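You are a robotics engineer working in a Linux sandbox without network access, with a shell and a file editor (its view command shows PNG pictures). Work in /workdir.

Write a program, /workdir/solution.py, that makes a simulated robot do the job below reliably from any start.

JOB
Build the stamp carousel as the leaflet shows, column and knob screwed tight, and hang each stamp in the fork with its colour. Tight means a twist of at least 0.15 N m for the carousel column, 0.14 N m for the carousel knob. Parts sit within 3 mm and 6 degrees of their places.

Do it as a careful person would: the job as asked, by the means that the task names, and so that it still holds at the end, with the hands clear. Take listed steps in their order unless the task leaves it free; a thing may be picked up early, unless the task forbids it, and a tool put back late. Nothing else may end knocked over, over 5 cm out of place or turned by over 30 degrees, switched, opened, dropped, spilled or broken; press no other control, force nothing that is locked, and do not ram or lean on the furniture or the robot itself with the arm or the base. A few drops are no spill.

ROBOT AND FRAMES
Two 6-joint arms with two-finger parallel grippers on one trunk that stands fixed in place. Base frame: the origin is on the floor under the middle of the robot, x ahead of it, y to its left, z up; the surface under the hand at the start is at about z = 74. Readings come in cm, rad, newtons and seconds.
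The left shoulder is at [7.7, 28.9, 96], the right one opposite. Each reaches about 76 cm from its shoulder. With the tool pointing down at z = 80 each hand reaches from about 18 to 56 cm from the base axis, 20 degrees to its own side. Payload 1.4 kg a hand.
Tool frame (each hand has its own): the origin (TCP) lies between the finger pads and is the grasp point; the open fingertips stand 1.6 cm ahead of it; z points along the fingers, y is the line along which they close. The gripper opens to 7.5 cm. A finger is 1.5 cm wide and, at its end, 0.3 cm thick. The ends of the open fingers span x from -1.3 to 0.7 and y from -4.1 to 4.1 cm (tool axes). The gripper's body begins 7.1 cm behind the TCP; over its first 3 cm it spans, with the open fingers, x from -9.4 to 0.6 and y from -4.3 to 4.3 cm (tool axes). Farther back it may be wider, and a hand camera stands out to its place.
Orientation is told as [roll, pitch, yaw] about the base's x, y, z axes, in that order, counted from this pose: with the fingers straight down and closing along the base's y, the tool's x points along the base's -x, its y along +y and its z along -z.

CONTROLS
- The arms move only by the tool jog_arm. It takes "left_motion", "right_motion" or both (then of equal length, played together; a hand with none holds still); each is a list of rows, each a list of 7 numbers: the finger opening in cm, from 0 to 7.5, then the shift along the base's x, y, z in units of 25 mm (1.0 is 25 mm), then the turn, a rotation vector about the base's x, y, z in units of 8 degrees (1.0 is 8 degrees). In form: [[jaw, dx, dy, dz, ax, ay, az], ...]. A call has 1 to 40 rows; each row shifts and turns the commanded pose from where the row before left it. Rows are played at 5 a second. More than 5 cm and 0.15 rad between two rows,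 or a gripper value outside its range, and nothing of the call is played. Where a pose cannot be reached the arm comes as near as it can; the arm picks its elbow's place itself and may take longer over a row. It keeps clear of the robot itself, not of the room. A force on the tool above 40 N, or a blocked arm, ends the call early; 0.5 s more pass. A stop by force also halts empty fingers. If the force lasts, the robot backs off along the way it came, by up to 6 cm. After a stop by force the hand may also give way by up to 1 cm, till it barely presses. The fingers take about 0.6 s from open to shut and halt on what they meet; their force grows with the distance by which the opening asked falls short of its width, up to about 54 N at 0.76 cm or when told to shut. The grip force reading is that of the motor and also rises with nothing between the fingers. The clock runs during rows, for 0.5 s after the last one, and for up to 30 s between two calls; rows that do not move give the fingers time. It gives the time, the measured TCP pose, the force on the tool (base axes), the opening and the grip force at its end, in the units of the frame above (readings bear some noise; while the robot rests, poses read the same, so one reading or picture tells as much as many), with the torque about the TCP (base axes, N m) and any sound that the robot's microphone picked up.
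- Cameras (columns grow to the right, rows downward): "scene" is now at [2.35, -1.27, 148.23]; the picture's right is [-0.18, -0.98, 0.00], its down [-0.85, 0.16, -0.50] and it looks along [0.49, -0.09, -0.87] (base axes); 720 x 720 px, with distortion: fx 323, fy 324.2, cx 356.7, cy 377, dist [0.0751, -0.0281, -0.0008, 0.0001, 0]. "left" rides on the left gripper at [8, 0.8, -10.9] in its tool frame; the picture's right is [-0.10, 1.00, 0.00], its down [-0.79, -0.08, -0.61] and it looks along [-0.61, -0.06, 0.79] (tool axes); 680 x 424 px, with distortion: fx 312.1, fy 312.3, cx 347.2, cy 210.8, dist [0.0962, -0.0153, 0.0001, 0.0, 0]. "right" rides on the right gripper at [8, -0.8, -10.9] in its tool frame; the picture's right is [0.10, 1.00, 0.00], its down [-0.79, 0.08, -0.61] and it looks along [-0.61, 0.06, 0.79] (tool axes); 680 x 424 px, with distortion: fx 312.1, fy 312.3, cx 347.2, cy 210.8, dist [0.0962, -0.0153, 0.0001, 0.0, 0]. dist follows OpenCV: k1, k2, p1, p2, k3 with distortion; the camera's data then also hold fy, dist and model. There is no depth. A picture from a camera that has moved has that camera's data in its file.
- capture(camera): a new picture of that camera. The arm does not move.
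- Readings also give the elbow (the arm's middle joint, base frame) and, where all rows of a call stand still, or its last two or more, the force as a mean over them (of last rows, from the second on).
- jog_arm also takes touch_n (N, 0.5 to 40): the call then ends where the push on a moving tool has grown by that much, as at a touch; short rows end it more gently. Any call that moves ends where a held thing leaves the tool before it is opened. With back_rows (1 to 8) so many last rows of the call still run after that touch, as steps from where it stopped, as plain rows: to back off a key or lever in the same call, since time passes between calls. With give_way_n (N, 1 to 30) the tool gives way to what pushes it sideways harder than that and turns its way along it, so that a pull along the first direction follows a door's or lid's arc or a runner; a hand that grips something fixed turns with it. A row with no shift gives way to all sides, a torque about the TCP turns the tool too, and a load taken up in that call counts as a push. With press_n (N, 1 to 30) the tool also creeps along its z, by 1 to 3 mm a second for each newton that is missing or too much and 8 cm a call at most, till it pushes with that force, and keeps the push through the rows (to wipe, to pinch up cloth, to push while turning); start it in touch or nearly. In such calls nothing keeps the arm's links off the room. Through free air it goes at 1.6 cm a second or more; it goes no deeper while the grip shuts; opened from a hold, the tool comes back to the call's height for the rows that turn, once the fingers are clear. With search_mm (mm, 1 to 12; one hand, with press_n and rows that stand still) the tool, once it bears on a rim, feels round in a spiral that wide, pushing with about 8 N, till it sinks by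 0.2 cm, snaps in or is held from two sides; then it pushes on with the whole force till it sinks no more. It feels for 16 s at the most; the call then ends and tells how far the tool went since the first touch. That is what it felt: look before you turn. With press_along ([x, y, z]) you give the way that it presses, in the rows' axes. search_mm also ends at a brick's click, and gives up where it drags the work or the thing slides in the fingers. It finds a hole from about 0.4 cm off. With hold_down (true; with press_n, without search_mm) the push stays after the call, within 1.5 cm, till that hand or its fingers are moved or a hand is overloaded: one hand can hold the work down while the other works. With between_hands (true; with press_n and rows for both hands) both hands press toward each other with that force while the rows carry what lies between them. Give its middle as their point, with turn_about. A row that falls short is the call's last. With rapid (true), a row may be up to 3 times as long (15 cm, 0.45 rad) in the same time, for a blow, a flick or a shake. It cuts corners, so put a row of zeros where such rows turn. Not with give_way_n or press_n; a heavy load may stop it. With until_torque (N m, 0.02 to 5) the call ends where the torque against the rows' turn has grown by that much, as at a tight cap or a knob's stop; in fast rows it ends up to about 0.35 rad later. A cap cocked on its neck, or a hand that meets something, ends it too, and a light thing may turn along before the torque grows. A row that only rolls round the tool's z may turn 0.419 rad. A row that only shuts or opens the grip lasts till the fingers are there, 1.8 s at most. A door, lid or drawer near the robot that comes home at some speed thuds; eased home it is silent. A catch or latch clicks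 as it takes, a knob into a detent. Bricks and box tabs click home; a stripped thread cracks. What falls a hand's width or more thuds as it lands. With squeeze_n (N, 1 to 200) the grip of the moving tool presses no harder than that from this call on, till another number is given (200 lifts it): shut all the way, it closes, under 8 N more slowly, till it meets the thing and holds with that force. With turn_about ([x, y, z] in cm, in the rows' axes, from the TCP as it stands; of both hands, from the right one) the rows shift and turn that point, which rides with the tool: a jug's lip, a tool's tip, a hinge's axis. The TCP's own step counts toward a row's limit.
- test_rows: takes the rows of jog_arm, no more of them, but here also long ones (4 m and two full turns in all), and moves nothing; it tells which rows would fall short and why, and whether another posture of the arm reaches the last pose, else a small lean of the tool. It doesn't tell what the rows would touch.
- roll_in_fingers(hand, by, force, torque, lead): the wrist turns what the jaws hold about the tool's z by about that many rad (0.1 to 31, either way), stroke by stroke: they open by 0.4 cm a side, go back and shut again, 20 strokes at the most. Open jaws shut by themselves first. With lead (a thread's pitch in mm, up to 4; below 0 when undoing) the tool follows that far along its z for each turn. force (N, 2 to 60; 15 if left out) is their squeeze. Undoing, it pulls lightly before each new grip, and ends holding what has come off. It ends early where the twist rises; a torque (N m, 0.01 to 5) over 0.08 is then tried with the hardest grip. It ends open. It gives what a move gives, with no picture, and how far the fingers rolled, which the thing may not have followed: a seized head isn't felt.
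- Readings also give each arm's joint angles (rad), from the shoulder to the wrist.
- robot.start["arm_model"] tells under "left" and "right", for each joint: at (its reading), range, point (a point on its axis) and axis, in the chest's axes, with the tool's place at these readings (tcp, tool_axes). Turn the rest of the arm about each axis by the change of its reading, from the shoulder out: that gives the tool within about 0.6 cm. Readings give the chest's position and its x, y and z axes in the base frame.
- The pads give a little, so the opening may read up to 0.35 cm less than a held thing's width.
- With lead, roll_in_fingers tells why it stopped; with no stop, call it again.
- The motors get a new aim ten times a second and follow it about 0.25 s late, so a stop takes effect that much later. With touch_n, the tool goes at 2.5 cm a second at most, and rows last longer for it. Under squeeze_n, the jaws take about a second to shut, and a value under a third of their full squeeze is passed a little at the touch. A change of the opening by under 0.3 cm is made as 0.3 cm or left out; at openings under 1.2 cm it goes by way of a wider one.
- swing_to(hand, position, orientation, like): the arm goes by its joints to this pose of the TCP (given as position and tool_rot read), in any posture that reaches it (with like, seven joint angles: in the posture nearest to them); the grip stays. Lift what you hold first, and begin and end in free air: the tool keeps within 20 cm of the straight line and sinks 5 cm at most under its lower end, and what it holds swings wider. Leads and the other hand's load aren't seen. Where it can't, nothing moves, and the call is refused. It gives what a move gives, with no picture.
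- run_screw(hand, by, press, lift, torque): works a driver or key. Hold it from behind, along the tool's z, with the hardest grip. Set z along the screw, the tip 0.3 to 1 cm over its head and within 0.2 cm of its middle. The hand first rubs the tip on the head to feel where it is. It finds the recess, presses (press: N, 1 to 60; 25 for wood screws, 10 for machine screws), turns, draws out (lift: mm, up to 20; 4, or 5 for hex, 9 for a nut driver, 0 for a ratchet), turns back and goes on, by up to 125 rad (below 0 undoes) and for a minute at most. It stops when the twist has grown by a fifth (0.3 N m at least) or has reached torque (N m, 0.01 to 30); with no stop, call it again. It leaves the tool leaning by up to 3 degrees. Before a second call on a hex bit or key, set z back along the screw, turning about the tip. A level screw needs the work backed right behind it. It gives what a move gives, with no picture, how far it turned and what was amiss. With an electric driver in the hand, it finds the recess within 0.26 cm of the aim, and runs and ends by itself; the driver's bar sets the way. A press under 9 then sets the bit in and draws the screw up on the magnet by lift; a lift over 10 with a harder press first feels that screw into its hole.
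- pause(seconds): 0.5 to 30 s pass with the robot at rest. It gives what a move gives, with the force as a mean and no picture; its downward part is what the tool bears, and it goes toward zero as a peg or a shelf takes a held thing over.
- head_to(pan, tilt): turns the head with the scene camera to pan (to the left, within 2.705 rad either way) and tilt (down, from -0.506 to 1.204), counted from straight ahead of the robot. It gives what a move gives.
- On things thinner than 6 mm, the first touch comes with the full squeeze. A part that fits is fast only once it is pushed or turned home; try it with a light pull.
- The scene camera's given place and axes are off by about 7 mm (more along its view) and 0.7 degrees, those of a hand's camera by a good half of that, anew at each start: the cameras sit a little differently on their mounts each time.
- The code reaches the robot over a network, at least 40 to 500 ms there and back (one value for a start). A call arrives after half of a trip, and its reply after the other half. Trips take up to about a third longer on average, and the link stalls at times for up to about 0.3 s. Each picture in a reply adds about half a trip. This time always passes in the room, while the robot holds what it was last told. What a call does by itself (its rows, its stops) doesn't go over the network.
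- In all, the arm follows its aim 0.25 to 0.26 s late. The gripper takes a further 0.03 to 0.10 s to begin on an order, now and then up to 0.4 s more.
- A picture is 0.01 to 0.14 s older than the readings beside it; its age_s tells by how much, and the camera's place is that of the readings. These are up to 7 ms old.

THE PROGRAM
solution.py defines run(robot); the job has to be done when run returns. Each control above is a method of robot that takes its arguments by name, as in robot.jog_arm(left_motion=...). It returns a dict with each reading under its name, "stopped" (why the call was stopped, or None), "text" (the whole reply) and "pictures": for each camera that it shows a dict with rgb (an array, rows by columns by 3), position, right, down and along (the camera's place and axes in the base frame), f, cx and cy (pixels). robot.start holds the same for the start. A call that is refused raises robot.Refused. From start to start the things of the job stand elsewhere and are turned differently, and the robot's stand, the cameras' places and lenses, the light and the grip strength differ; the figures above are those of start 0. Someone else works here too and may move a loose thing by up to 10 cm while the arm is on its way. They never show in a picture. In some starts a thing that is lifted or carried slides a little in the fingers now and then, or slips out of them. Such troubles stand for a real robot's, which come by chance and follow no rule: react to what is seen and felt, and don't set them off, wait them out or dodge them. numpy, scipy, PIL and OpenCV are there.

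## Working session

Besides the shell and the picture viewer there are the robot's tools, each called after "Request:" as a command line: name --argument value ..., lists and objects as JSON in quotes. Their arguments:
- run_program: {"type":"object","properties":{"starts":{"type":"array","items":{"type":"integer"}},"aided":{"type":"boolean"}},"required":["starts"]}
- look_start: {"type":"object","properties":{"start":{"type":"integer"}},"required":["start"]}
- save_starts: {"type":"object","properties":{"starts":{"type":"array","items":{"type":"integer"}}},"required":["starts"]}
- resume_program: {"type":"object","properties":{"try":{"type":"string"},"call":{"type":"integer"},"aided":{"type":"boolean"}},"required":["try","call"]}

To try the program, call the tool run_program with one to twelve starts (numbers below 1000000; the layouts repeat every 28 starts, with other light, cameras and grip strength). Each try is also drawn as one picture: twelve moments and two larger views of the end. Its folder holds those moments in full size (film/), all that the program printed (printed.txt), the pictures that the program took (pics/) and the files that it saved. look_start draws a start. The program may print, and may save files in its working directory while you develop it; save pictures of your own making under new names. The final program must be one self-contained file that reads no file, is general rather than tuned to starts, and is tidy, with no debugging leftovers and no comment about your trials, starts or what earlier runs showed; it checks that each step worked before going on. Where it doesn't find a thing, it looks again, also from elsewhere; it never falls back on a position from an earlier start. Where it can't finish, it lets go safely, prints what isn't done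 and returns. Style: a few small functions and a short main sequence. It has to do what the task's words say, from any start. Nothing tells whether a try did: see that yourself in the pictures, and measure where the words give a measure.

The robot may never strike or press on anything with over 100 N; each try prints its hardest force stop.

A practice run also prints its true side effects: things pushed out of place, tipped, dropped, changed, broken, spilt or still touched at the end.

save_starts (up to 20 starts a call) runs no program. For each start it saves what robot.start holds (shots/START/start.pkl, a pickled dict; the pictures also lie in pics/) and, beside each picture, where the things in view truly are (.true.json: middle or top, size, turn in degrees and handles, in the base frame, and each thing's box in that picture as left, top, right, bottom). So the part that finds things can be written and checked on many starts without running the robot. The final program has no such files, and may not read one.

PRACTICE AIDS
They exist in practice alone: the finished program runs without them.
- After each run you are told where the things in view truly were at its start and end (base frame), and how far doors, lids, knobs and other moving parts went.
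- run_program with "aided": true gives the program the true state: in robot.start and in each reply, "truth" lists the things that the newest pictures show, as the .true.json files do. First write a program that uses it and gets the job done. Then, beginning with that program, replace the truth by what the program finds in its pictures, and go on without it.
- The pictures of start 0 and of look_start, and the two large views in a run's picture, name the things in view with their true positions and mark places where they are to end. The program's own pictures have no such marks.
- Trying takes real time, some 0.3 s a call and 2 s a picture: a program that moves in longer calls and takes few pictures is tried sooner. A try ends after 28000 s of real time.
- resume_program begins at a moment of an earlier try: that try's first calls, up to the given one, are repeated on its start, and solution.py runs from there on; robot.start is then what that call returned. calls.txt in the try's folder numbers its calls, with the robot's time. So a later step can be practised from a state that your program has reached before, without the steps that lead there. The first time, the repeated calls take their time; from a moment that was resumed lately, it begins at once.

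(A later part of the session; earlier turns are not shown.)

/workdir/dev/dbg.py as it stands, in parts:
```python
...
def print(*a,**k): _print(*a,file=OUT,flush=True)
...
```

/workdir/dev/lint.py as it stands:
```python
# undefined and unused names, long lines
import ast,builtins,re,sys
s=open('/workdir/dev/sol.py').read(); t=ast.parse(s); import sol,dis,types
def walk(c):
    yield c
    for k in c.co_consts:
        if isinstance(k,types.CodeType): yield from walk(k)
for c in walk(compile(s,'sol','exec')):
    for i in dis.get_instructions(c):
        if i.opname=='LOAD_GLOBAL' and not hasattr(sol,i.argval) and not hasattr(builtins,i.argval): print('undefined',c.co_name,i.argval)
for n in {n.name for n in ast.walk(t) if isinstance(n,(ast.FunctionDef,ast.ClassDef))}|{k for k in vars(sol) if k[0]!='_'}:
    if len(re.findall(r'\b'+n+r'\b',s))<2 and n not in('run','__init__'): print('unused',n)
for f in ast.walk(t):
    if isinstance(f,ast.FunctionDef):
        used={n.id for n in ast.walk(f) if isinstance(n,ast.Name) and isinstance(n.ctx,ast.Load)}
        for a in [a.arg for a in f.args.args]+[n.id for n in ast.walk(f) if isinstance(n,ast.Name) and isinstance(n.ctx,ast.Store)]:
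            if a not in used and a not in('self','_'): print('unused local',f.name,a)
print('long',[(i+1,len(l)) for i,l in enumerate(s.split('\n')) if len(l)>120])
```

Request:
run_program --starts '[143,145,148,149,152,153,157,158,161,162,164,167]'

```text
start 143: the program ran to its end; ended at 1586 s after 827 calls; force stops 0; side effects: none; picture: runs/034_start143/film.png
truly, at the start (base frame, cm): carousel foot middle [51.0, 1.0, 76.3], turned -90.0 degrees; brass collar middle [54.5, -40.6, 74.6], turned 147.0 degrees; brass collar middle [43.9, -16.2, 75.2], turned 121.0 degrees; red handled stamp middle [43.8, 35.0, 77.8], turned 85.0 degrees; orange handled stamp middle [42.6, -21.7, 77.8], turned 170.0 degrees; yellow handled stamp middle [50.0, 34.1, 77.8], turned -19.0 degrees; green handled stamp middle [28.8, 19.7, 77.2], turned 70.0 degrees; teal handled stamp middle [54.5, 36.9, 77.8], turned 5.0 degrees; blue handled stamp middle [65.3, -30.9, 75.3], turned -35.0 degrees; purple handled stamp middle [46.4, -27.7, 77.8], turned 105.0 degrees; pink handled stamp middle [56.8, -34.8, 77.8], turned 88.0 degrees; carousel wheel middle [51.0, 18.0, 76.5], turned -90.0 degrees; carousel column middle [47.0, -10.5, 81.4], turned -90.0 degrees; carousel knob middle [48.3, -21.3, 75.6], turned -27.0 degrees; stamp board middle [51.0, 1.0, 75.2], turned -90.0 degrees
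truly, at the end (base frame, cm): carousel foot middle [32.9, -5.4, 75.7], turned -106.0 degrees; brass collar middle [32.9, -5.4, 88.2], turned -146.0 degrees; red handled stamp middle [30.1, -11.4, 84.3], turned -24.0 degrees; orange handled stamp middle [35.2, -11.6, 84.3], turned 21.0 degrees; yellow handled stamp middle [38.8, -8.0, 84.3], turned 65.0 degrees; green handled stamp middle [39.1, -3.0, 84.3], turned 111.0 degrees; teal handled stamp middle [35.7, 0.7, 84.3], turned 155.0 degrees; blue handled stamp middle [30.6, 0.8, 84.3], turned -159.0 degrees; purple handled stamp middle [26.8, -2.6, 84.3], turned -116.0 degrees; pink handled stamp middle [26.8, -7.7, 84.3], turned -69.0 degrees; carousel wheel middle [32.9, -5.4, 86.5], turned -115.0 degrees; carousel column middle [32.9, -5.4, 83.0], turned -17.0 degrees; carousel knob middle [32.9, -5.4, 90.0], turned 115.0 degrees
The carousel is built and all stamps hang.

start 145: the program ran to its end; ended at 1240 s after 729 calls; force stops 0; side effects: none; picture: runs/034_start145/film.png
truly, at the start (base frame, cm): carousel foot middle [51.0, 1.0, 76.3], turned -90.0 degrees; brass collar middle [54.2, -22.1, 75.2], turned 35.0 degrees; brass collar middle [43.4, -19.6, 75.2], turned -83.0 degrees; red handled stamp middle [46.4, 33.5, 77.8], turned -52.0 degrees; orange handled stamp middle [43.5, -23.5, 77.8], turned 0.0 degrees; yellow handled stamp middle [53.0, 30.5, 77.8], turned -90.0 degrees; green handled stamp middle [33.6, 17.9, 77.2], turned 127.0 degrees; teal handled stamp middle [52.6, 37.7, 77.8], turned -177.0 degrees; blue handled stamp middle [56.6, -38.1, 77.6], turned -40.0 degrees; purple handled stamp middle [46.4, -35.4, 77.8], turned -179.0 degrees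; pink handled stamp middle [50.9, -41.4, 77.2], turned -157.0 degrees; carousel wheel middle [51.0, 18.0, 76.5], turned -90.0 degrees; carousel column middle [47.0, -10.5, 81.4], turned -90.0 degrees; carousel knob middle [60.9, -16.7, 75.4], turned 149.0 degrees; stamp board middle [51.0, 1.0, 75.2], turned -90.0 degrees; stamp carousel leaflet middle [72.1, 9.4, 87.3], turned -89.0 degrees
truly, at the end (base frame, cm): carousel foot middle [32.5, -4.7, 75.7], turned -115.0 degrees; brass collar middle [32.5, -4.7, 88.2], turned -98.0 degrees; red handled stamp middle [27.4, -8.6, 84.3], turned -52.0 degrees; orange handled stamp middle [31.6, -11.1, 84.3], turned -8.0 degrees; yellow handled stamp middle [36.5, -9.9, 84.3], turned 38.0 degrees; green handled stamp middle [39.0, -5.6, 84.3], turned 83.0 degrees; teal handled stamp middle [37.8, -0.7, 84.3], turned 127.0 degrees; blue handled stamp middle [33.5, 1.8, 84.3], turned 172.0 degrees; purple handled stamp middle [28.6, 0.5, 84.3], turned -142.0 degrees; pink handled stamp middle [26.0, -3.8, 84.3], turned -98.0 degrees; carousel wheel middle [32.6, -4.6, 86.5], turned -143.0 degrees; carousel column middle [32.5, -4.7, 83.0], turned 108.0 degrees; carousel knob middle [32.5, -4.7, 90.0], turned -76.0 degrees
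Setback with the knob: stopped in row 6 (right hand): the held thing left the tool; the commanded pose is now the measured one
The carousel is built and all stamps hang.

start 148: the program ran to its end; ended at 1299 s after 788 calls; force stops 0; side effects: none; picture: runs/034_start148/film.png
truly, at the start (base frame, cm): carousel foot middle [51.0, 11.0, 76.3], turned -90.0 degrees; brass collar middle [59.5, -16.1, 75.2], turned 54.0 degrees; brass collar middle [46.4, -5.4, 75.2], turned -156.0 degrees; red handled stamp middle [34.8, 32.5, 77.2], turned -77.0 degrees; orange handled stamp middle [46.2, -12.9, 77.8], turned -4.0 degrees; yellow handled stamp middle [53.0, 40.5, 77.8], turned -90.0 degrees; green handled stamp middle [44.1, 44.5, 77.8], turned -35.0 degrees; teal handled stamp middle [54.5, 48.2, 77.8], turned -133.0 degrees; blue handled stamp middle [61.6, -28.2, 77.4], turned -22.0 degrees; purple handled stamp middle [46.5, -22.0, 77.8], turned -90.0 degrees; pink handled stamp middle [53.0, -24.9, 77.8], turned -33.0 degrees; carousel wheel middle [51.0, 28.0, 76.5], turned -90.0 degrees; carousel column middle [47.0, -0.5, 81.4], turned -90.0 degrees; carousel knob middle [58.0, -8.5, 75.6], turned -169.0 degrees; stamp board middle [51.0, 11.0, 75.2], turned -90.0 degrees
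truly, at the end (base frame, cm): carousel foot middle [32.7, -5.3, 75.7], turned -129.0 degrees; brass collar middle [32.7, -5.3, 88.2], turned 49.0 degrees; red handled stamp middle [26.5, -7.7, 84.3], turned -68.0 degrees; orange handled stamp middle [30.0, -11.3, 84.3], turned -23.0 degrees; yellow handled stamp middle [35.1, -11.5, 84.3], turned 23.0 degrees; green handled stamp middle [38.6, -7.8, 84.3], turned 66.0 degrees; teal handled stamp middle [38.8, -2.7, 84.3], turned 113.0 degrees; blue handled stamp middle [35.2, 0.7, 84.3], turned 159.0 degrees; purple handled stamp middle [30.2, 1.0, 84.3], turned -158.0 degrees; pink handled stamp middle [26.6, -2.7, 84.3], turned -114.0 degrees; carousel wheel middle [32.7, -5.2, 86.5], turned -158.0 degrees; carousel column middle [32.7, -5.3, 83.0], turned 138.0 degrees; carousel knob middle [32.7, -5.3, 90.0], turned -53.0 degrees; stamp board middle [51.0, 11.0, 75.2], turned -90.0 degrees
Setback with the green stamp: it isn't in its place
The carousel is built and all stamps hang.

start 149: the program ran to its end; ended at 1118 s after 697 calls; force stops 0; side effects: none; picture: runs/034_start149/film.png
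truly, at the start (base frame, cm): carousel foot middle [51.0, 1.0, 76.3], turned -90.0 degrees; brass collar middle [54.0, -22.5, 75.2], turned -24.0 degrees; brass collar middle [45.7, -20.2, 75.2], turned 19.0 degrees; red handled stamp middle [37.3, 21.9, 77.2], turned -45.0 degrees; orange handled stamp middle [46.5, -25.5, 77.8], turned -90.0 degrees; yellow handled stamp middle [48.2, 35.5, 77.8], turned -89.0 degrees; green handled stamp middle [43.0, 30.4, 77.8], turned -54.0 degrees; teal handled stamp middle [53.0, 36.0, 77.8], turned -90.0 degrees; blue handled stamp middle [63.4, -22.8, 77.2], turned 15.0 degrees; purple handled stamp middle [43.9, -31.3, 77.8], turned -46.0 degrees; pink handled stamp middle [58.2, -40.9, 77.2], turned -79.0 degrees; carousel wheel middle [51.0, 18.0, 76.5], turned -90.0 degrees; carousel column middle [47.0, -10.5, 81.4], turned -90.0 degrees; carousel knob middle [47.6, -42.0, 75.0], turned -109.0 degrees; stamp board middle [51.0, 1.0, 75.2], turned -90.0 degrees; stamp carousel leaflet middle [76.6, 6.6, 87.3], turned -96.0 degrees
truly, at the end (base frame, cm): carousel foot middle [31.4, -6.5, 75.7], turned -104.0 degrees; brass collar middle [31.4, -6.5, 88.2], turned 25.0 degrees; red handled stamp middle [27.3, -11.6, 84.3], turned -39.0 degrees; orange handled stamp middle [32.2, -13.1, 84.3], turned 5.0 degrees; yellow handled stamp middle [36.5, -10.6, 84.3], turned 51.0 degrees; green handled stamp middle [38.1, -5.7, 84.3], turned 94.0 degrees; teal handled stamp middle [35.8, -1.3, 84.3], turned 139.0 degrees; blue handled stamp middle [30.8, 0.0, 84.3], turned -176.0 degrees; purple handled stamp middle [26.4, -2.3, 84.3], turned -128.0 degrees; pink handled stamp middle [24.8, -7.2, 84.3], turned -83.0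 degrees; carousel wheel middle [31.4, -6.5, 86.5], turned -129.0 degrees; carousel column middle [31.4, -6.5, 83.0], turned -29.0 degrees; carousel knob middle [31.4, -6.5, 90.0], turned 63.0 degrees
The carousel is built and all stamps hang.

start 152: the program ran to its end; ended at 1351 s after 793 calls; force stops 0; side effects: none; picture: runs/034_start152/film.png
truly, at the start (base frame, cm): carousel foot middle [51.0, -4.0, 76.3], turned -90.0 degrees; brass collar middle [62.3, -32.9, 74.6], turned -124.0 degrees; brass collar middle [46.2, -24.9, 75.2], turned 75.0 degrees; red handled stamp middle [30.0, 12.4, 77.2], turned 156.0 degrees; orange handled stamp middle [46.5, -30.5, 77.8], turned -90.0 degrees; yellow handled stamp middle [53.7, 29.6, 77.8], turned -165.0 degrees; green handled stamp middle [40.0, 32.1, 77.5], turned 151.0 degrees; teal handled stamp middle [48.6, 32.8, 77.8], turned 125.0 degrees; blue handled stamp middle [47.7, -43.4, 77.6], turned -40.0 degrees; purple handled stamp middle [43.2, -35.0, 77.8], turned -28.0 degrees; pink handled stamp middle [63.3, -39.9, 77.2], turned -40.0 degrees; carousel wheel middle [51.0, 13.0, 76.5], turned -90.0 degrees; carousel column middle [47.0, -15.5, 81.4], turned -90.0 degrees; carousel knob middle [57.3, -24.0, 75.6], turned 87.0 degrees; stamp board middle [51.0, -4.0, 75.2], turned -90.0 degrees
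truly, at the end (base frame, cm): carousel foot middle [31.8, -7.3, 75.7], turned -77.0 degrees; brass collar middle [31.8, -7.3, 88.2], turned 122.0 degrees; red handled stamp middle [28.4, -13.0, 84.3], turned -28.0 degrees; orange handled stamp middle [33.4, -13.8, 84.3], turned 13.0 degrees; yellow handled stamp middle [37.4, -10.6, 84.3], turned 61.0 degrees; green handled stamp middle [38.3, -5.6, 84.3], turned 107.0 degrees; teal handled stamp middle [35.1, -1.6, 84.3], turned 150.0 degrees; blue handled stamp middle [30.1, -1.1, 84.3], turned -165.0 degrees; purple handled stamp middle [26.1, -3.9, 84.3], turned -119.0 degrees; pink handled stamp middle [25.4, -9.0, 84.3], turned -75.0 degrees; carousel wheel middle [31.8, -7.3, 86.5], turned -120.0 degrees; carousel column middle [31.8, -7.3, 83.0], turned -35.0 degrees; carousel knob middle [31.8, -7.3, 90.0], turned -132.0 degrees
The carousel is built and all stamps hang.

start 153: the program ran to its end; ended at 1259 s after 797 calls; force stops 0; side effects: none; picture: runs/034_start153/film.png
truly, at the start (base frame, cm): carousel foot middle [51.0, -4.0, 76.3], turned -90.0 degrees; brass collar middle [56.1, -27.8, 75.2], turned -160.0 degrees; brass collar middle [47.0, -22.5, 75.2], turned -90.0 degrees; red handled stamp middle [30.1, 16.8, 77.2], turned -156.0 degrees; orange handled stamp middle [43.0, -30.4, 77.8], turned 159.0 degrees; yellow handled stamp middle [53.0, 25.5, 77.8], turned -90.0 degrees; green handled stamp middle [43.6, 25.3, 77.8], turned 163.0 degrees; teal handled stamp middle [53.4, 33.3, 77.8], turned 99.0 degrees; blue handled stamp middle [58.1, -34.4, 77.8], turned 42.0 degrees; purple handled stamp middle [42.7, -36.8, 77.8], turned -17.0 degrees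; pink handled stamp middle [64.2, -39.6, 77.2], turned -125.0 degrees; carousel wheel middle [51.0, 13.0, 76.5], turned -90.0 degrees; carousel column middle [47.0, -15.5, 81.4], turned -90.0 degrees; carousel knob middle [60.7, -20.2, 75.5], turned 102.0 degrees
truly, at the end (base frame, cm): carousel foot middle [32.9, -5.9, 75.7], turned -67.0 degrees; brass collar middle [32.8, -5.9, 88.2], turned -56.0 degrees; red handled stamp middle [29.4, -11.6, 84.3], turned -31.0 degrees; orange handled stamp middle [34.4, -12.4, 84.3], turned 13.0 degrees; yellow handled stamp middle [38.5, -9.3, 84.3], turned 60.0 degrees; green handled stamp middle [39.3, -4.3, 84.3], turned 102.0 degrees; teal handled stamp middle [36.2, -0.3, 84.3], turned 150.0 degrees; blue handled stamp middle [31.3, 0.5, 84.3], turned -166.0 degrees; purple handled stamp middle [27.3, -2.5, 84.3], turned -122.0 degrees; pink handled stamp middle [26.5, -7.5, 84.3], turned -77.0 degrees; carousel wheel middle [32.8, -5.9, 86.5], turned -122.0 degrees; carousel column middle [32.9, -5.9, 83.0], turned 26.0 degrees; carousel knob middle [32.9, -5.9, 90.0], turned -114.0 degrees
Setback with the pink stamp: it isn't where it was
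The carousel is built and all stamps hang.

start 157: the program ran to its end; ended at 1452 s after 729 calls; force stops 0; side effects: none; picture: runs/034_start157/film.png
truly, at the start (base frame, cm): carousel foot middle [51.0, -9.0, 76.3], turned -90.0 degrees; brass collar middle [58.7, -32.2, 75.2], turned -17.0 degrees; brass collar middle [43.5, -31.4, 75.2], turned -5.0 degrees; red handled stamp middle [28.7, 20.1, 77.2], turned -12.0 degrees; orange handled stamp middle [45.9, -42.7, 77.8], turned -130.0 degrees; yellow handled stamp middle [53.0, 20.5, 77.8], turned -90.0 degrees; green handled stamp middle [44.8, 27.5, 77.8], turned -114.0 degrees; teal handled stamp middle [54.1, 30.7, 77.5], turned -135.0 degrees; blue handled stamp middle [61.4, -17.1, 77.5], turned -132.0 degrees; purple handled stamp middle [45.4, -26.9, 77.8], turned 94.0 degrees; pink handled stamp middle [51.6, -26.9, 77.8], turned 73.0 degrees; carousel wheel middle [51.0, 8.0, 76.5], turned -90.0 degrees; carousel column middle [47.0, -20.5, 81.4], turned -90.0 degrees; carousel knob middle [59.3, -23.5, 75.6], turned -95.0 degrees; stamp board middle [51.0, -9.0, 75.2], turned -90.0 degrees
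truly, at the end (base frame, cm): carousel foot middle [32.9, -7.2, 75.7], turned -63.0 degrees; brass collar middle [33.0, -7.2, 88.2], turned 9.0 degrees; red handled stamp middle [30.2, -13.3, 84.3], turned -25.0 degrees; orange handled stamp middle [35.4, -13.5, 84.3], turned 21.0 degrees; yellow handled stamp middle [38.9, -9.8, 84.3], turned 67.0 degrees; green handled stamp middle [39.0, -4.8, 84.3], turned 108.0 degrees; teal handled stamp middle [35.6, -1.2, 84.3], turned 155.0 degrees; blue handled stamp middle [30.6, -1.1, 84.3], turned -159.0 degrees; purple handled stamp middle [26.9, -4.6, 84.3], turned -113.0 degrees; pink handled stamp middle [26.8, -9.6, 84.3], turned -68.0 degrees; carousel wheel middle [33.0, -7.2, 86.5], turned -114.0 degrees; carousel column middle [32.9, -7.2, 83.0], turned 64.0 degrees; carousel knob middle [32.9, -7.2, 90.0], turned 41.0 degrees; stamp board middle [51.0, -9.0, 75.2], turned -90.0 degrees
The carousel is built and all stamps hang.

start 158: the program ran to its end; ended at 1632 s after 866 calls; force stops 0; side effects: none; picture: runs/034_start158/film.png
truly, at the start (base frame, cm): carousel foot middle [56.0, -4.0, 76.3], turned -90.0 degrees; brass collar middle [64.3, -26.6, 75.2], turned -162.0 degrees; brass collar middle [51.7, -24.7, 75.2], turned -165.0 degrees; red handled stamp middle [38.6, 21.8, 77.2], turned -178.0 degrees; orange handled stamp middle [47.3, -22.0, 77.8], turned 110.0 degrees; yellow handled stamp middle [55.0, 26.5, 77.8], turned 159.0 degrees; green handled stamp middle [43.8, 28.4, 77.2], turned 157.0 degrees; teal handled stamp middle [58.0, 36.1, 77.4], turned -158.0 degrees; blue handled stamp middle [52.6, -30.6, 77.8], turned -163.0 degrees; purple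 handled stamp middle [51.5, -37.0, 77.8], turned -90.0 degrees; pink handled stamp middle [58.6, -24.4, 77.8], turned 40.0 degrees; carousel wheel middle [56.0, 13.0, 76.5], turned -90.0 degrees; carousel column middle [52.0, -15.5, 81.4], turned -90.0 degrees; carousel knob middle [60.4, -39.2, 75.6], turned -9.0 degrees; stamp board middle [56.0, -4.0, 75.2], turned -90.0 degrees
truly, at the end (base frame, cm): carousel foot middle [32.4, -7.5, 75.7], turned -64.0 degrees; brass collar middle [32.4, -7.4, 88.2], turned -121.0 degrees; red handled stamp middle [29.4, -13.4, 84.3], turned -27.0 degrees; orange handled stamp middle [34.4, -13.8, 84.3], turned 18.0 degrees; yellow handled stamp middle [38.3, -10.6, 84.3], turned 67.0 degrees; green handled stamp middle [38.9, -5.5, 84.3], turned 111.0 degrees; teal handled stamp middle [35.6, -1.5, 84.3], turned 154.0 degrees; blue handled stamp middle [30.4, -1.3, 84.3], turned -163.0 degrees; purple handled stamp middle [26.5, -4.4, 84.3], turned -119.0 degrees; pink handled stamp middle [26.0, -9.4, 84.3], turned -71.0 degrees; carousel wheel middle [32.4, -7.4, 86.5], turned -118.0 degrees; carousel column middle [32.4, -7.5, 83.0], turned -33.0 degrees; carousel knob middle [32.4, -7.5, 90.0], turned 162.0 degrees
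Setback with the orange stamp: it isn't in its place
Setback with the purple stamp: stopped in row 8 (right hand): the held thing left the tool; the commanded pose is now the measured one
The carousel is built and all stamps hang.

start 161: the program ran to its end; ended at 1304 s after 762 calls; force stops 0; side effects: none; picture: runs/034_start161/film.png
truly, at the start (base frame, cm): carousel foot middle [51.0, -4.0, 76.3], turned -90.0 degrees; brass collar middle [54.6, -18.1, 75.2], turned 166.0 degrees; brass collar middle [43.2, -29.0, 75.2], turned -95.0 degrees; red handled stamp middle [42.7, 32.9, 77.8], turned -55.0 degrees; orange handled stamp middle [47.0, -33.7, 77.8], turned 126.0 degrees; yellow handled stamp middle [53.0, 25.5, 77.8], turned -90.0 degrees; green handled stamp middle [36.4, 17.5, 77.2], turned 64.0 degrees; teal handled stamp middle [53.0, 31.0, 77.8], turned -90.0 degrees; blue handled stamp middle [55.2, -28.1, 77.8], turned 89.0 degrees; purple handled stamp middle [46.4, -39.8, 77.8], turned 148.0 degrees; pink handled stamp middle [58.9, -23.2, 77.8], turned 66.0 degrees; carousel wheel middle [51.0, 13.0, 76.5], turned -90.0 degrees; carousel column middle [47.0, -15.5, 81.4], turned -90.0 degrees; carousel knob middle [60.2, -42.1, 75.5], turned 166.0 degrees; stamp board middle [51.0, -4.0, 75.2], turned -90.0 degrees
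truly, at the end (base frame, cm): carousel foot middle [32.5, -5.4, 75.7], turned -73.0 degrees; brass collar middle [32.5, -5.4, 88.2], turned -172.0 degrees; red handled stamp middle [28.1, -10.2, 84.3], turned -42.0 degrees; orange handled stamp middle [32.8, -11.8, 84.3], turned 4.0 degrees; yellow handled stamp middle [37.5, -9.8, 84.3], turned 48.0 degrees; green handled stamp middle [39.2, -4.9, 84.3], turned 92.0 degrees; teal handled stamp middle [37.0, -0.2, 84.3], turned 140.0 degrees; blue handled stamp middle [32.2, 1.3, 84.3], turned -178.0 degrees; purple handled stamp middle [27.6, -1.0, 84.3], turned -132.0 degrees; pink handled stamp middle [26.0, -5.6, 84.3], turned -87.0 degrees; carousel wheel middle [32.5, -5.3, 86.5], turned -132.0 degrees; carousel column middle [32.5, -5.4, 83.0], turned 19.0 degrees; carousel knob middle [32.5, -5.4, 90.0], turned -16.0 degrees
Setback with the pink stamp: stopped in row 6 (right hand): the held thing left the tool; the commanded pose is now the measured one
The carousel is built and all stamps hang.

start 162: the program ran to its end; ended at 1560 s after 814 calls; force stops 0; side effects: none; picture: runs/034_start162/film.png
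truly, at the start (base frame, cm): carousel foot middle [56.0, 1.1, 76.3], turned -90.0 degrees; brass collar middle [64.3, -17.8, 75.2], turned 140.0 degrees; brass collar middle [51.0, -20.6, 75.2], turned 164.0 degrees; red handled stamp middle [34.2, 22.6, 77.2], turned 148.0 degrees; orange handled stamp middle [47.1, -31.2, 77.8], turned 108.0 degrees; yellow handled stamp middle [52.0, 38.3, 77.8], turned 98.0 degrees; green handled stamp middle [28.8, 29.9, 77.2], turned 60.0 degrees; teal handled stamp middle [56.7, 31.5, 77.8], turned 24.0 degrees; blue handled stamp middle [54.3, -15.3, 77.8], turned 142.0 degrees; purple handled stamp middle [51.5, -31.9, 77.8], turned -90.0 degrees; pink handled stamp middle [54.5, -26.0, 77.8], turned 4.0 degrees; carousel wheel middle [56.0, 18.1, 76.5], turned -90.0 degrees; carousel column middle [52.0, -10.4, 81.4], turned -90.0 degrees; carousel knob middle [64.4, -33.1, 75.6], turned -111.0 degrees; stamp board middle [56.0, 1.1, 75.2], turned -90.0 degrees
truly, at the end (base frame, cm): carousel foot middle [33.4, -5.7, 75.7], turned -125.0 degrees; brass collar middle [33.4, -5.6, 88.2], turned -156.0 degrees; red handled stamp middle [28.9, -10.3, 84.3], turned -45.0 degrees; orange handled stamp middle [33.4, -12.2, 84.3], turned -1.0 degrees; yellow handled stamp middle [38.0, -10.4, 84.3], turned 43.0 degrees; green handled stamp middle [39.8, -5.7, 84.3], turned 90.0 degrees; teal handled stamp middle [38.1, -1.1, 84.3], turned 138.0 degrees; blue handled stamp middle [33.4, 0.8, 84.3], turned 180.0 degrees; purple handled stamp middle [28.8, -1.0, 84.3], turned -136.0 degrees; pink handled stamp middle [26.8, -5.7, 84.3], turned -90.0 degrees; carousel wheel middle [33.4, -5.7, 86.5], turned -135.0 degrees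; carousel column middle [33.4, -5.7, 83.0], turned 134.0 degrees; carousel knob middle [33.4, -5.7, 90.0], turned 38.0 degrees
The carousel is built and all stamps hang.

start 164: the program ran to its end; ended at 1506 s after 750 calls; force stops 0; side effects: none; picture: runs/034_start164/film.png
truly, at the start (base frame, cm): carousel foot middle [51.0, -4.0, 76.3], turned -90.0 degrees; brass collar middle [62.6, -39.0, 74.6], turned 168.0 degrees; brass collar middle [43.4, -26.3, 75.2], turned 99.0 degrees; red handled stamp middle [43.2, 29.8, 77.8], turned 129.0 degrees; orange handled stamp middle [44.1, -31.2, 77.8], turned 111.0 degrees; green handled stamp middle [31.8, 15.8, 77.2], turned 82.0 degrees; teal handled stamp middle [54.6, 35.4, 77.5], turned -37.0 degrees; blue handled stamp middle [49.0, -26.1, 77.8], turned -57.0 degrees; purple handled stamp middle [46.6, -38.2, 77.8], turned -145.0 degrees; pink handled stamp middle [59.1, -13.8, 77.8], turned -38.0 degrees; carousel wheel middle [51.0, 13.0, 76.5], turned -90.0 degrees; carousel column middle [47.0, -15.5, 81.4], turned -90.0 degrees; carousel knob middle [58.4, -23.7, 75.6], turned -19.0 degrees; stamp board middle [51.0, -4.0, 75.2], turned -90.0 degrees
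truly, at the end (base frame, cm): carousel foot middle [32.1, -5.6, 75.7], turned -62.0 degrees; brass collar middle [32.1, -5.6, 88.2], turned -115.0 degrees; red handled stamp middle [29.4, -11.4, 84.3], turned -26.0 degrees; orange handled stamp middle [34.3, -11.8, 84.3], turned 18.0 degrees; yellow handled stamp middle [38.0, -8.3, 84.3], turned 65.0 degrees; green handled stamp middle [38.2, -3.3, 84.3], turned 110.0 degrees; teal handled stamp middle [34.9, 0.6, 84.3], turned 156.0 degrees; blue handled stamp middle [29.8, 0.6, 84.3], turned -159.0 degrees; purple handled stamp middle [26.0, -2.8, 84.3], turned -115.0 degrees; pink handled stamp middle [25.9, -8.0, 84.3], turned -69.0 degrees; carousel wheel middle [32.1, -5.6, 86.5], turned -115.0 degrees; carousel column middle [32.1, -5.6, 83.0], turned 108.0 degrees; carousel knob middle [32.1, -5.6, 90.0], turned 141.0 degrees; stamp board middle [51.0, -4.0, 75.2], turned -90.0 degrees
The carousel is built and all stamps hang.

start 167: the program ran to its end; ended at 2119 s after 1118 calls; force stops 0; side effects: none; picture: runs/034_start167/film.png
truly, at the start (base frame, cm): carousel foot middle [51.0, -9.0, 76.3], turned -90.0 degrees; brass collar middle [55.8, -24.0, 75.2], turned 15.0 degrees; brass collar middle [44.2, -32.4, 75.2], turned 53.0 degrees; red handled stamp middle [46.5, 26.0, 77.8], turned -90.0 degrees; orange handled stamp middle [46.5, -39.4, 77.8], turned 24.0 degrees; yellow handled stamp middle [52.4, 24.6, 77.8], turned -72.0 degrees; green handled stamp middle [35.7, 13.4, 77.2], turned 170.0 degrees; teal handled stamp middle [54.0, 31.2, 77.4], turned -21.0 degrees; blue handled stamp middle [61.6, -27.8, 77.2], turned -95.0 degrees; purple handled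 stamp middle [42.6, -27.1, 77.8], turned -60.0 degrees; pink handled stamp middle [53.9, -52.1, 75.3], turned -145.0 degrees; carousel wheel middle [51.0, 8.0, 76.5], turned -90.0 degrees; carousel column middle [47.0, -20.5, 81.4], turned -90.0 degrees; carousel knob middle [58.0, -19.2, 75.6], turned -37.0 degrees
truly, at the end (base frame, cm): carousel foot middle [32.7, -5.9, 75.7], turned -60.0 degrees; brass collar middle [32.7, -5.9, 88.2], turned 33.0 degrees; red handled stamp middle [28.2, -10.6, 84.3], turned -42.0 degrees; orange handled stamp middle [32.9, -12.5, 84.3], turned 4.0 degrees; yellow handled stamp middle [37.4, -10.4, 84.3], turned 44.0 degrees; green handled stamp middle [39.2, -5.7, 84.3], turned 92.0 degrees; teal handled stamp middle [37.4, -1.0, 84.3], turned 137.0 degrees; blue handled stamp middle [32.5, 0.7, 84.3], turned -177.0 degrees; purple handled stamp middle [27.9, -1.3, 84.3], turned -132.0 degrees; pink handled stamp middle [14.8, -6.3, 75.3], turned -45.0 degrees; carousel wheel middle [32.7, -5.9, 86.5], turned -134.0 degrees; carousel column middle [32.7, -5.9, 83.0], turned 59.0 degrees; carousel knob middle [32.7, -5.9, 90.0], turned -143.0 degrees; stamp board middle [51.0, -9.0, 75.2], turned -90.0 degrees
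Setback with the pink stamp: stopped in row 22 (right hand): the held thing left the tool; the commanded pose is now the measured one
Setback with the pink stamp: it is nowhere to be seen
Setback with the pink stamp: it is nowhere to be seen
Setback with the pink stamp: it is nowhere to be seen
Setback with the pink stamp: it is nowhere to be seen
Setback with the pink stamp: it is nowhere to be seen
Setback with the pink stamp: it is nowhere to be seen
Setback with the pink stamp: it is nowhere to be seen
Not in place: pink stamp
```

```bash
cd /workdir/dev; cat > t5.py <<'E'
import numpy as np
D={143:((32.9,-5.4,-115),[(30.1,-11.4,-24),(35.2,-11.6,21),(38.8,-8,65),(39.1,-3,111),(35.7,.7,155),(30.6,.8,-159),(26.8,-2.6,-116),(26.8,-7.7,-69)]),
145:((32.6,-4.6,-143),[(27.4,-8.6,-52),(31.6,-11.1,-8),(36.5,-9.9,38),(39,-5.6,83),(37.8,-.7,127),(33.5,1.8,172),(28.6,.5,-142),(26,-3.8,-98)]),
148:((32.7,-5.2,-158),[(26.5,-7.7,-68),(30,-11.3,-23),(35.1,-11.5,23),(38.6,-7.8,66),(38.8,-2.7,113),(35.2,.7,159),(30.2,1,-158),(26.6,-2.7,-114)]),
149:((31.4,-6.5,-129),[(27.3,-11.6,-39),(32.2,-13.1,5),(36.5,-10.6,51),(38.1,-5.7,94),(35.8,-1.3,139),(30.8,0,-176),(26.4,-2.3,-128),(24.8,-7.2,-83)]),
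152:((31.8,-7.3,-120),[(28.4,-13,-28),(33.4,-13.8,13),(37.4,-10.6,61),(38.3,-5.6,107),(35.1,-1.6,150),(30.1,-1.1,-165),(26.1,-3.9,-119),(25.4,-9,-75)]),
153:((32.8,-5.9,-122),[(29.4,-11.6,-31),(34.4,-12.4,13),(38.5,-9.3,60),(39.3,-4.3,102),(36.2,-.3,150),(31.3,.5,-166),(27.3,-2.5,-122),(26.5,-7.5,-77)]),
157:((33,-7.2,-114),[(30.2,-13.3,-25),(35.4,-13.5,21),(38.9,-9.8,67),(39,-4.8,108),(35.6,-1.2,155),(30.6,-1.1,-159),(26.9,-4.6,-113),(26.8,-9.6,-68)]),
158:((32.4,-7.4,-118),[(29.4,-13.4,-27),(34.4,-13.8,18),(38.3,-10.6,67),(38.9,-5.5,111),(35.6,-1.5,154),(30.4,-1.3,-163),(26.5,-4.4,-119),(26,-9.4,-71)]),
161:((32.5,-5.3,-132),[(28.1,-10.2,-42),(32.8,-11.8,4),(37.5,-9.8,48),(39.2,-4.9,92),(37,-.2,140),(32.2,1.3,-178),(27.6,-1,-132),(26,-5.6,-87)]),
162:((33.4,-5.7,-135),[(28.9,-10.3,-45),(33.4,-12.2,-1),(38,-10.4,43),(39.8,-5.7,90),(38.1,-1.1,138),(33.4,.8,180),(28.8,-1,-136),(26.8,-5.7,-90)]),
164:((32.1,-5.6,-115),[(29.4,-11.4,-26),(34.3,-11.8,18),(38,-8.3,65),(38.2,-3.3,110),(34.9,.6,156),(29.8,.6,-159),(26,-2.8,-115),(25.9,-8,-69)])}
for s,(w,S) in D.items():
    o=[]
    for k,t in enumerate(S):
        a=np.radians(w[2]+45*k); e=np.hypot(t[0]-w[0]-6.6*np.cos(a),t[1]-w[1]-6.6*np.sin(a)); o.append('%.2f/%d'%(e,(t[2]-90-w[2]-45*k+180)%360-180))
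    print(s,*o)
E
python t5.py; grep -n "left the tool" ../runs/034_start167/calls.txt | cut -c1-200; sed -n 1,3p ../runs/034_start167/calls.txt | cut -c1-300
```

```text
143 0.02/1 0.04/1 0.21/0 0.14/1 0.12/0 0.04/1 0.12/-1 0.11/1
145 0.08/1 0.09/0 0.08/1 0.16/1 0.10/0 0.14/0 0.17/1 0.13/0
148 0.09/0 0.12/0 0.19/1 0.18/-1 0.03/1 0.19/2 0.09/0 0.08/-1
149 0.06/0 0.12/-1 0.06/0 0.18/-2 0.26/-2 0.11/-2 0.14/1 0.04/1
152 0.10/2 0.17/-2 0.12/1 0.13/2 0.02/0 0.18/0 0.10/1 0.03/0
153 0.14/1 0.13/0 0.14/2 0.13/-1 0.10/2 0.03/1 0.14/0 0.17/0
157 0.14/-1 0.14/0 0.15/1 0.17/-3 0.09/-1 0.07/0 0.11/1 0.05/1
158 0.20/1 0.11/1 0.12/5 0.19/4 0.12/2 0.22/0 0.12/-1 0.11/2
161 0.02/0 0.10/1 0.13/0 0.12/-1 0.21/2 0.05/-1 0.12/0 0.10/0
162 0.18/0 0.10/-1 0.07/-2 0.20/0 0.07/3 0.10/0 0.07/-1 0.00/0
164 0.20/-1 0.06/-2 0.12/0 0.11/0 0.22/1 0.04/1 0.12/0 0.14/1
1 1.9 s head_to
2 4.1 s jog_arm
3 5.1 s swing_to
```

View /workdir/runs/034_start167/film.png

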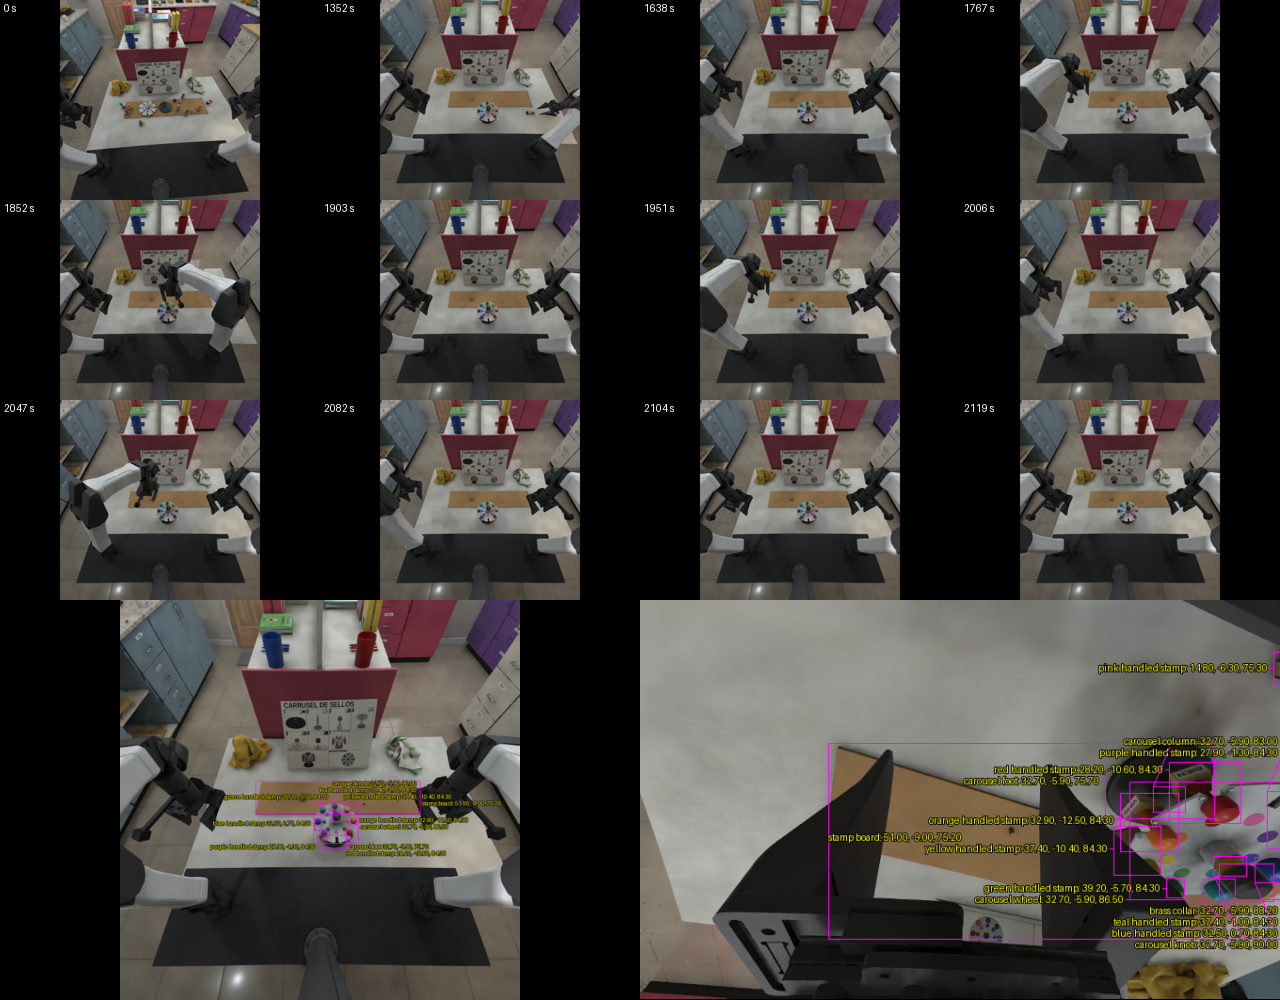

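View /workdir/runs/034_start152/film.png

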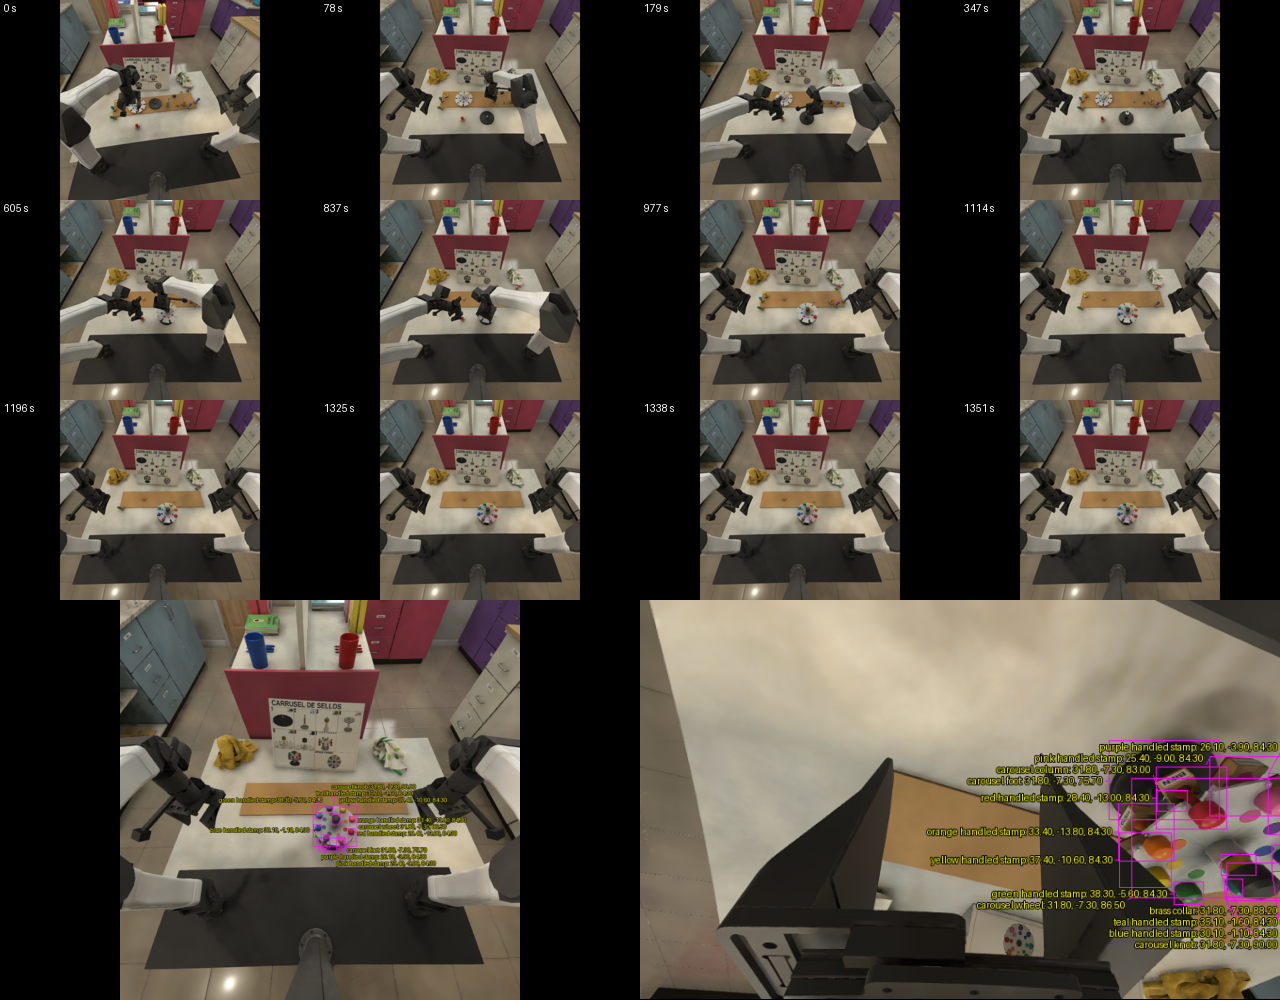

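```bash
cd /workdir; cmp solution.py runs/034_start167/solution.py && echo same-as-tested; grep -nE "open\(|pickle|imwrite|truth|np\.load|np\.save|debug|TODO|trial|layout|earlier run" solution.py; grep -nE "^(import|from) |print\(" solution.py; head -12 solution.py; (cd dev; python lint.py)
```

```text
same-as-tested
7:from collections import namedtuple
8:from contextlib import suppress
9:from functools import cached_property, lru_cache
10:from itertools import groupby
12:import cv2
13:import numpy as np
14:from numpy.linalg import inv, norm
15:from scipy.spatial import ConvexHull, cKDTree
16:from scipy.spatial.transform import Rotation
1723:            print(f"Setback with the {thing.name}: {setback}")
1785:    print("Not in place: " + ", ".join(undone) if undone else "The carousel is built and all stamps hang.")
"""Builds the stamp carousel and hangs each stamp in the fork of its colour.

One Kalman filter holds the errors of both arms, of the three cameras and of every thing's pose.
It is fed by fitting the things' outlines to the pictures; all moves are planned on what it holds.
Lengths are in cm, angles in rad, and a pose is a 4 x 4 matrix or a stack of them.
"""
from collections import namedtuple
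from contextlib import suppress
from functools import cached_property, lru_cache
from itertools import groupby

import cv2
long []
```

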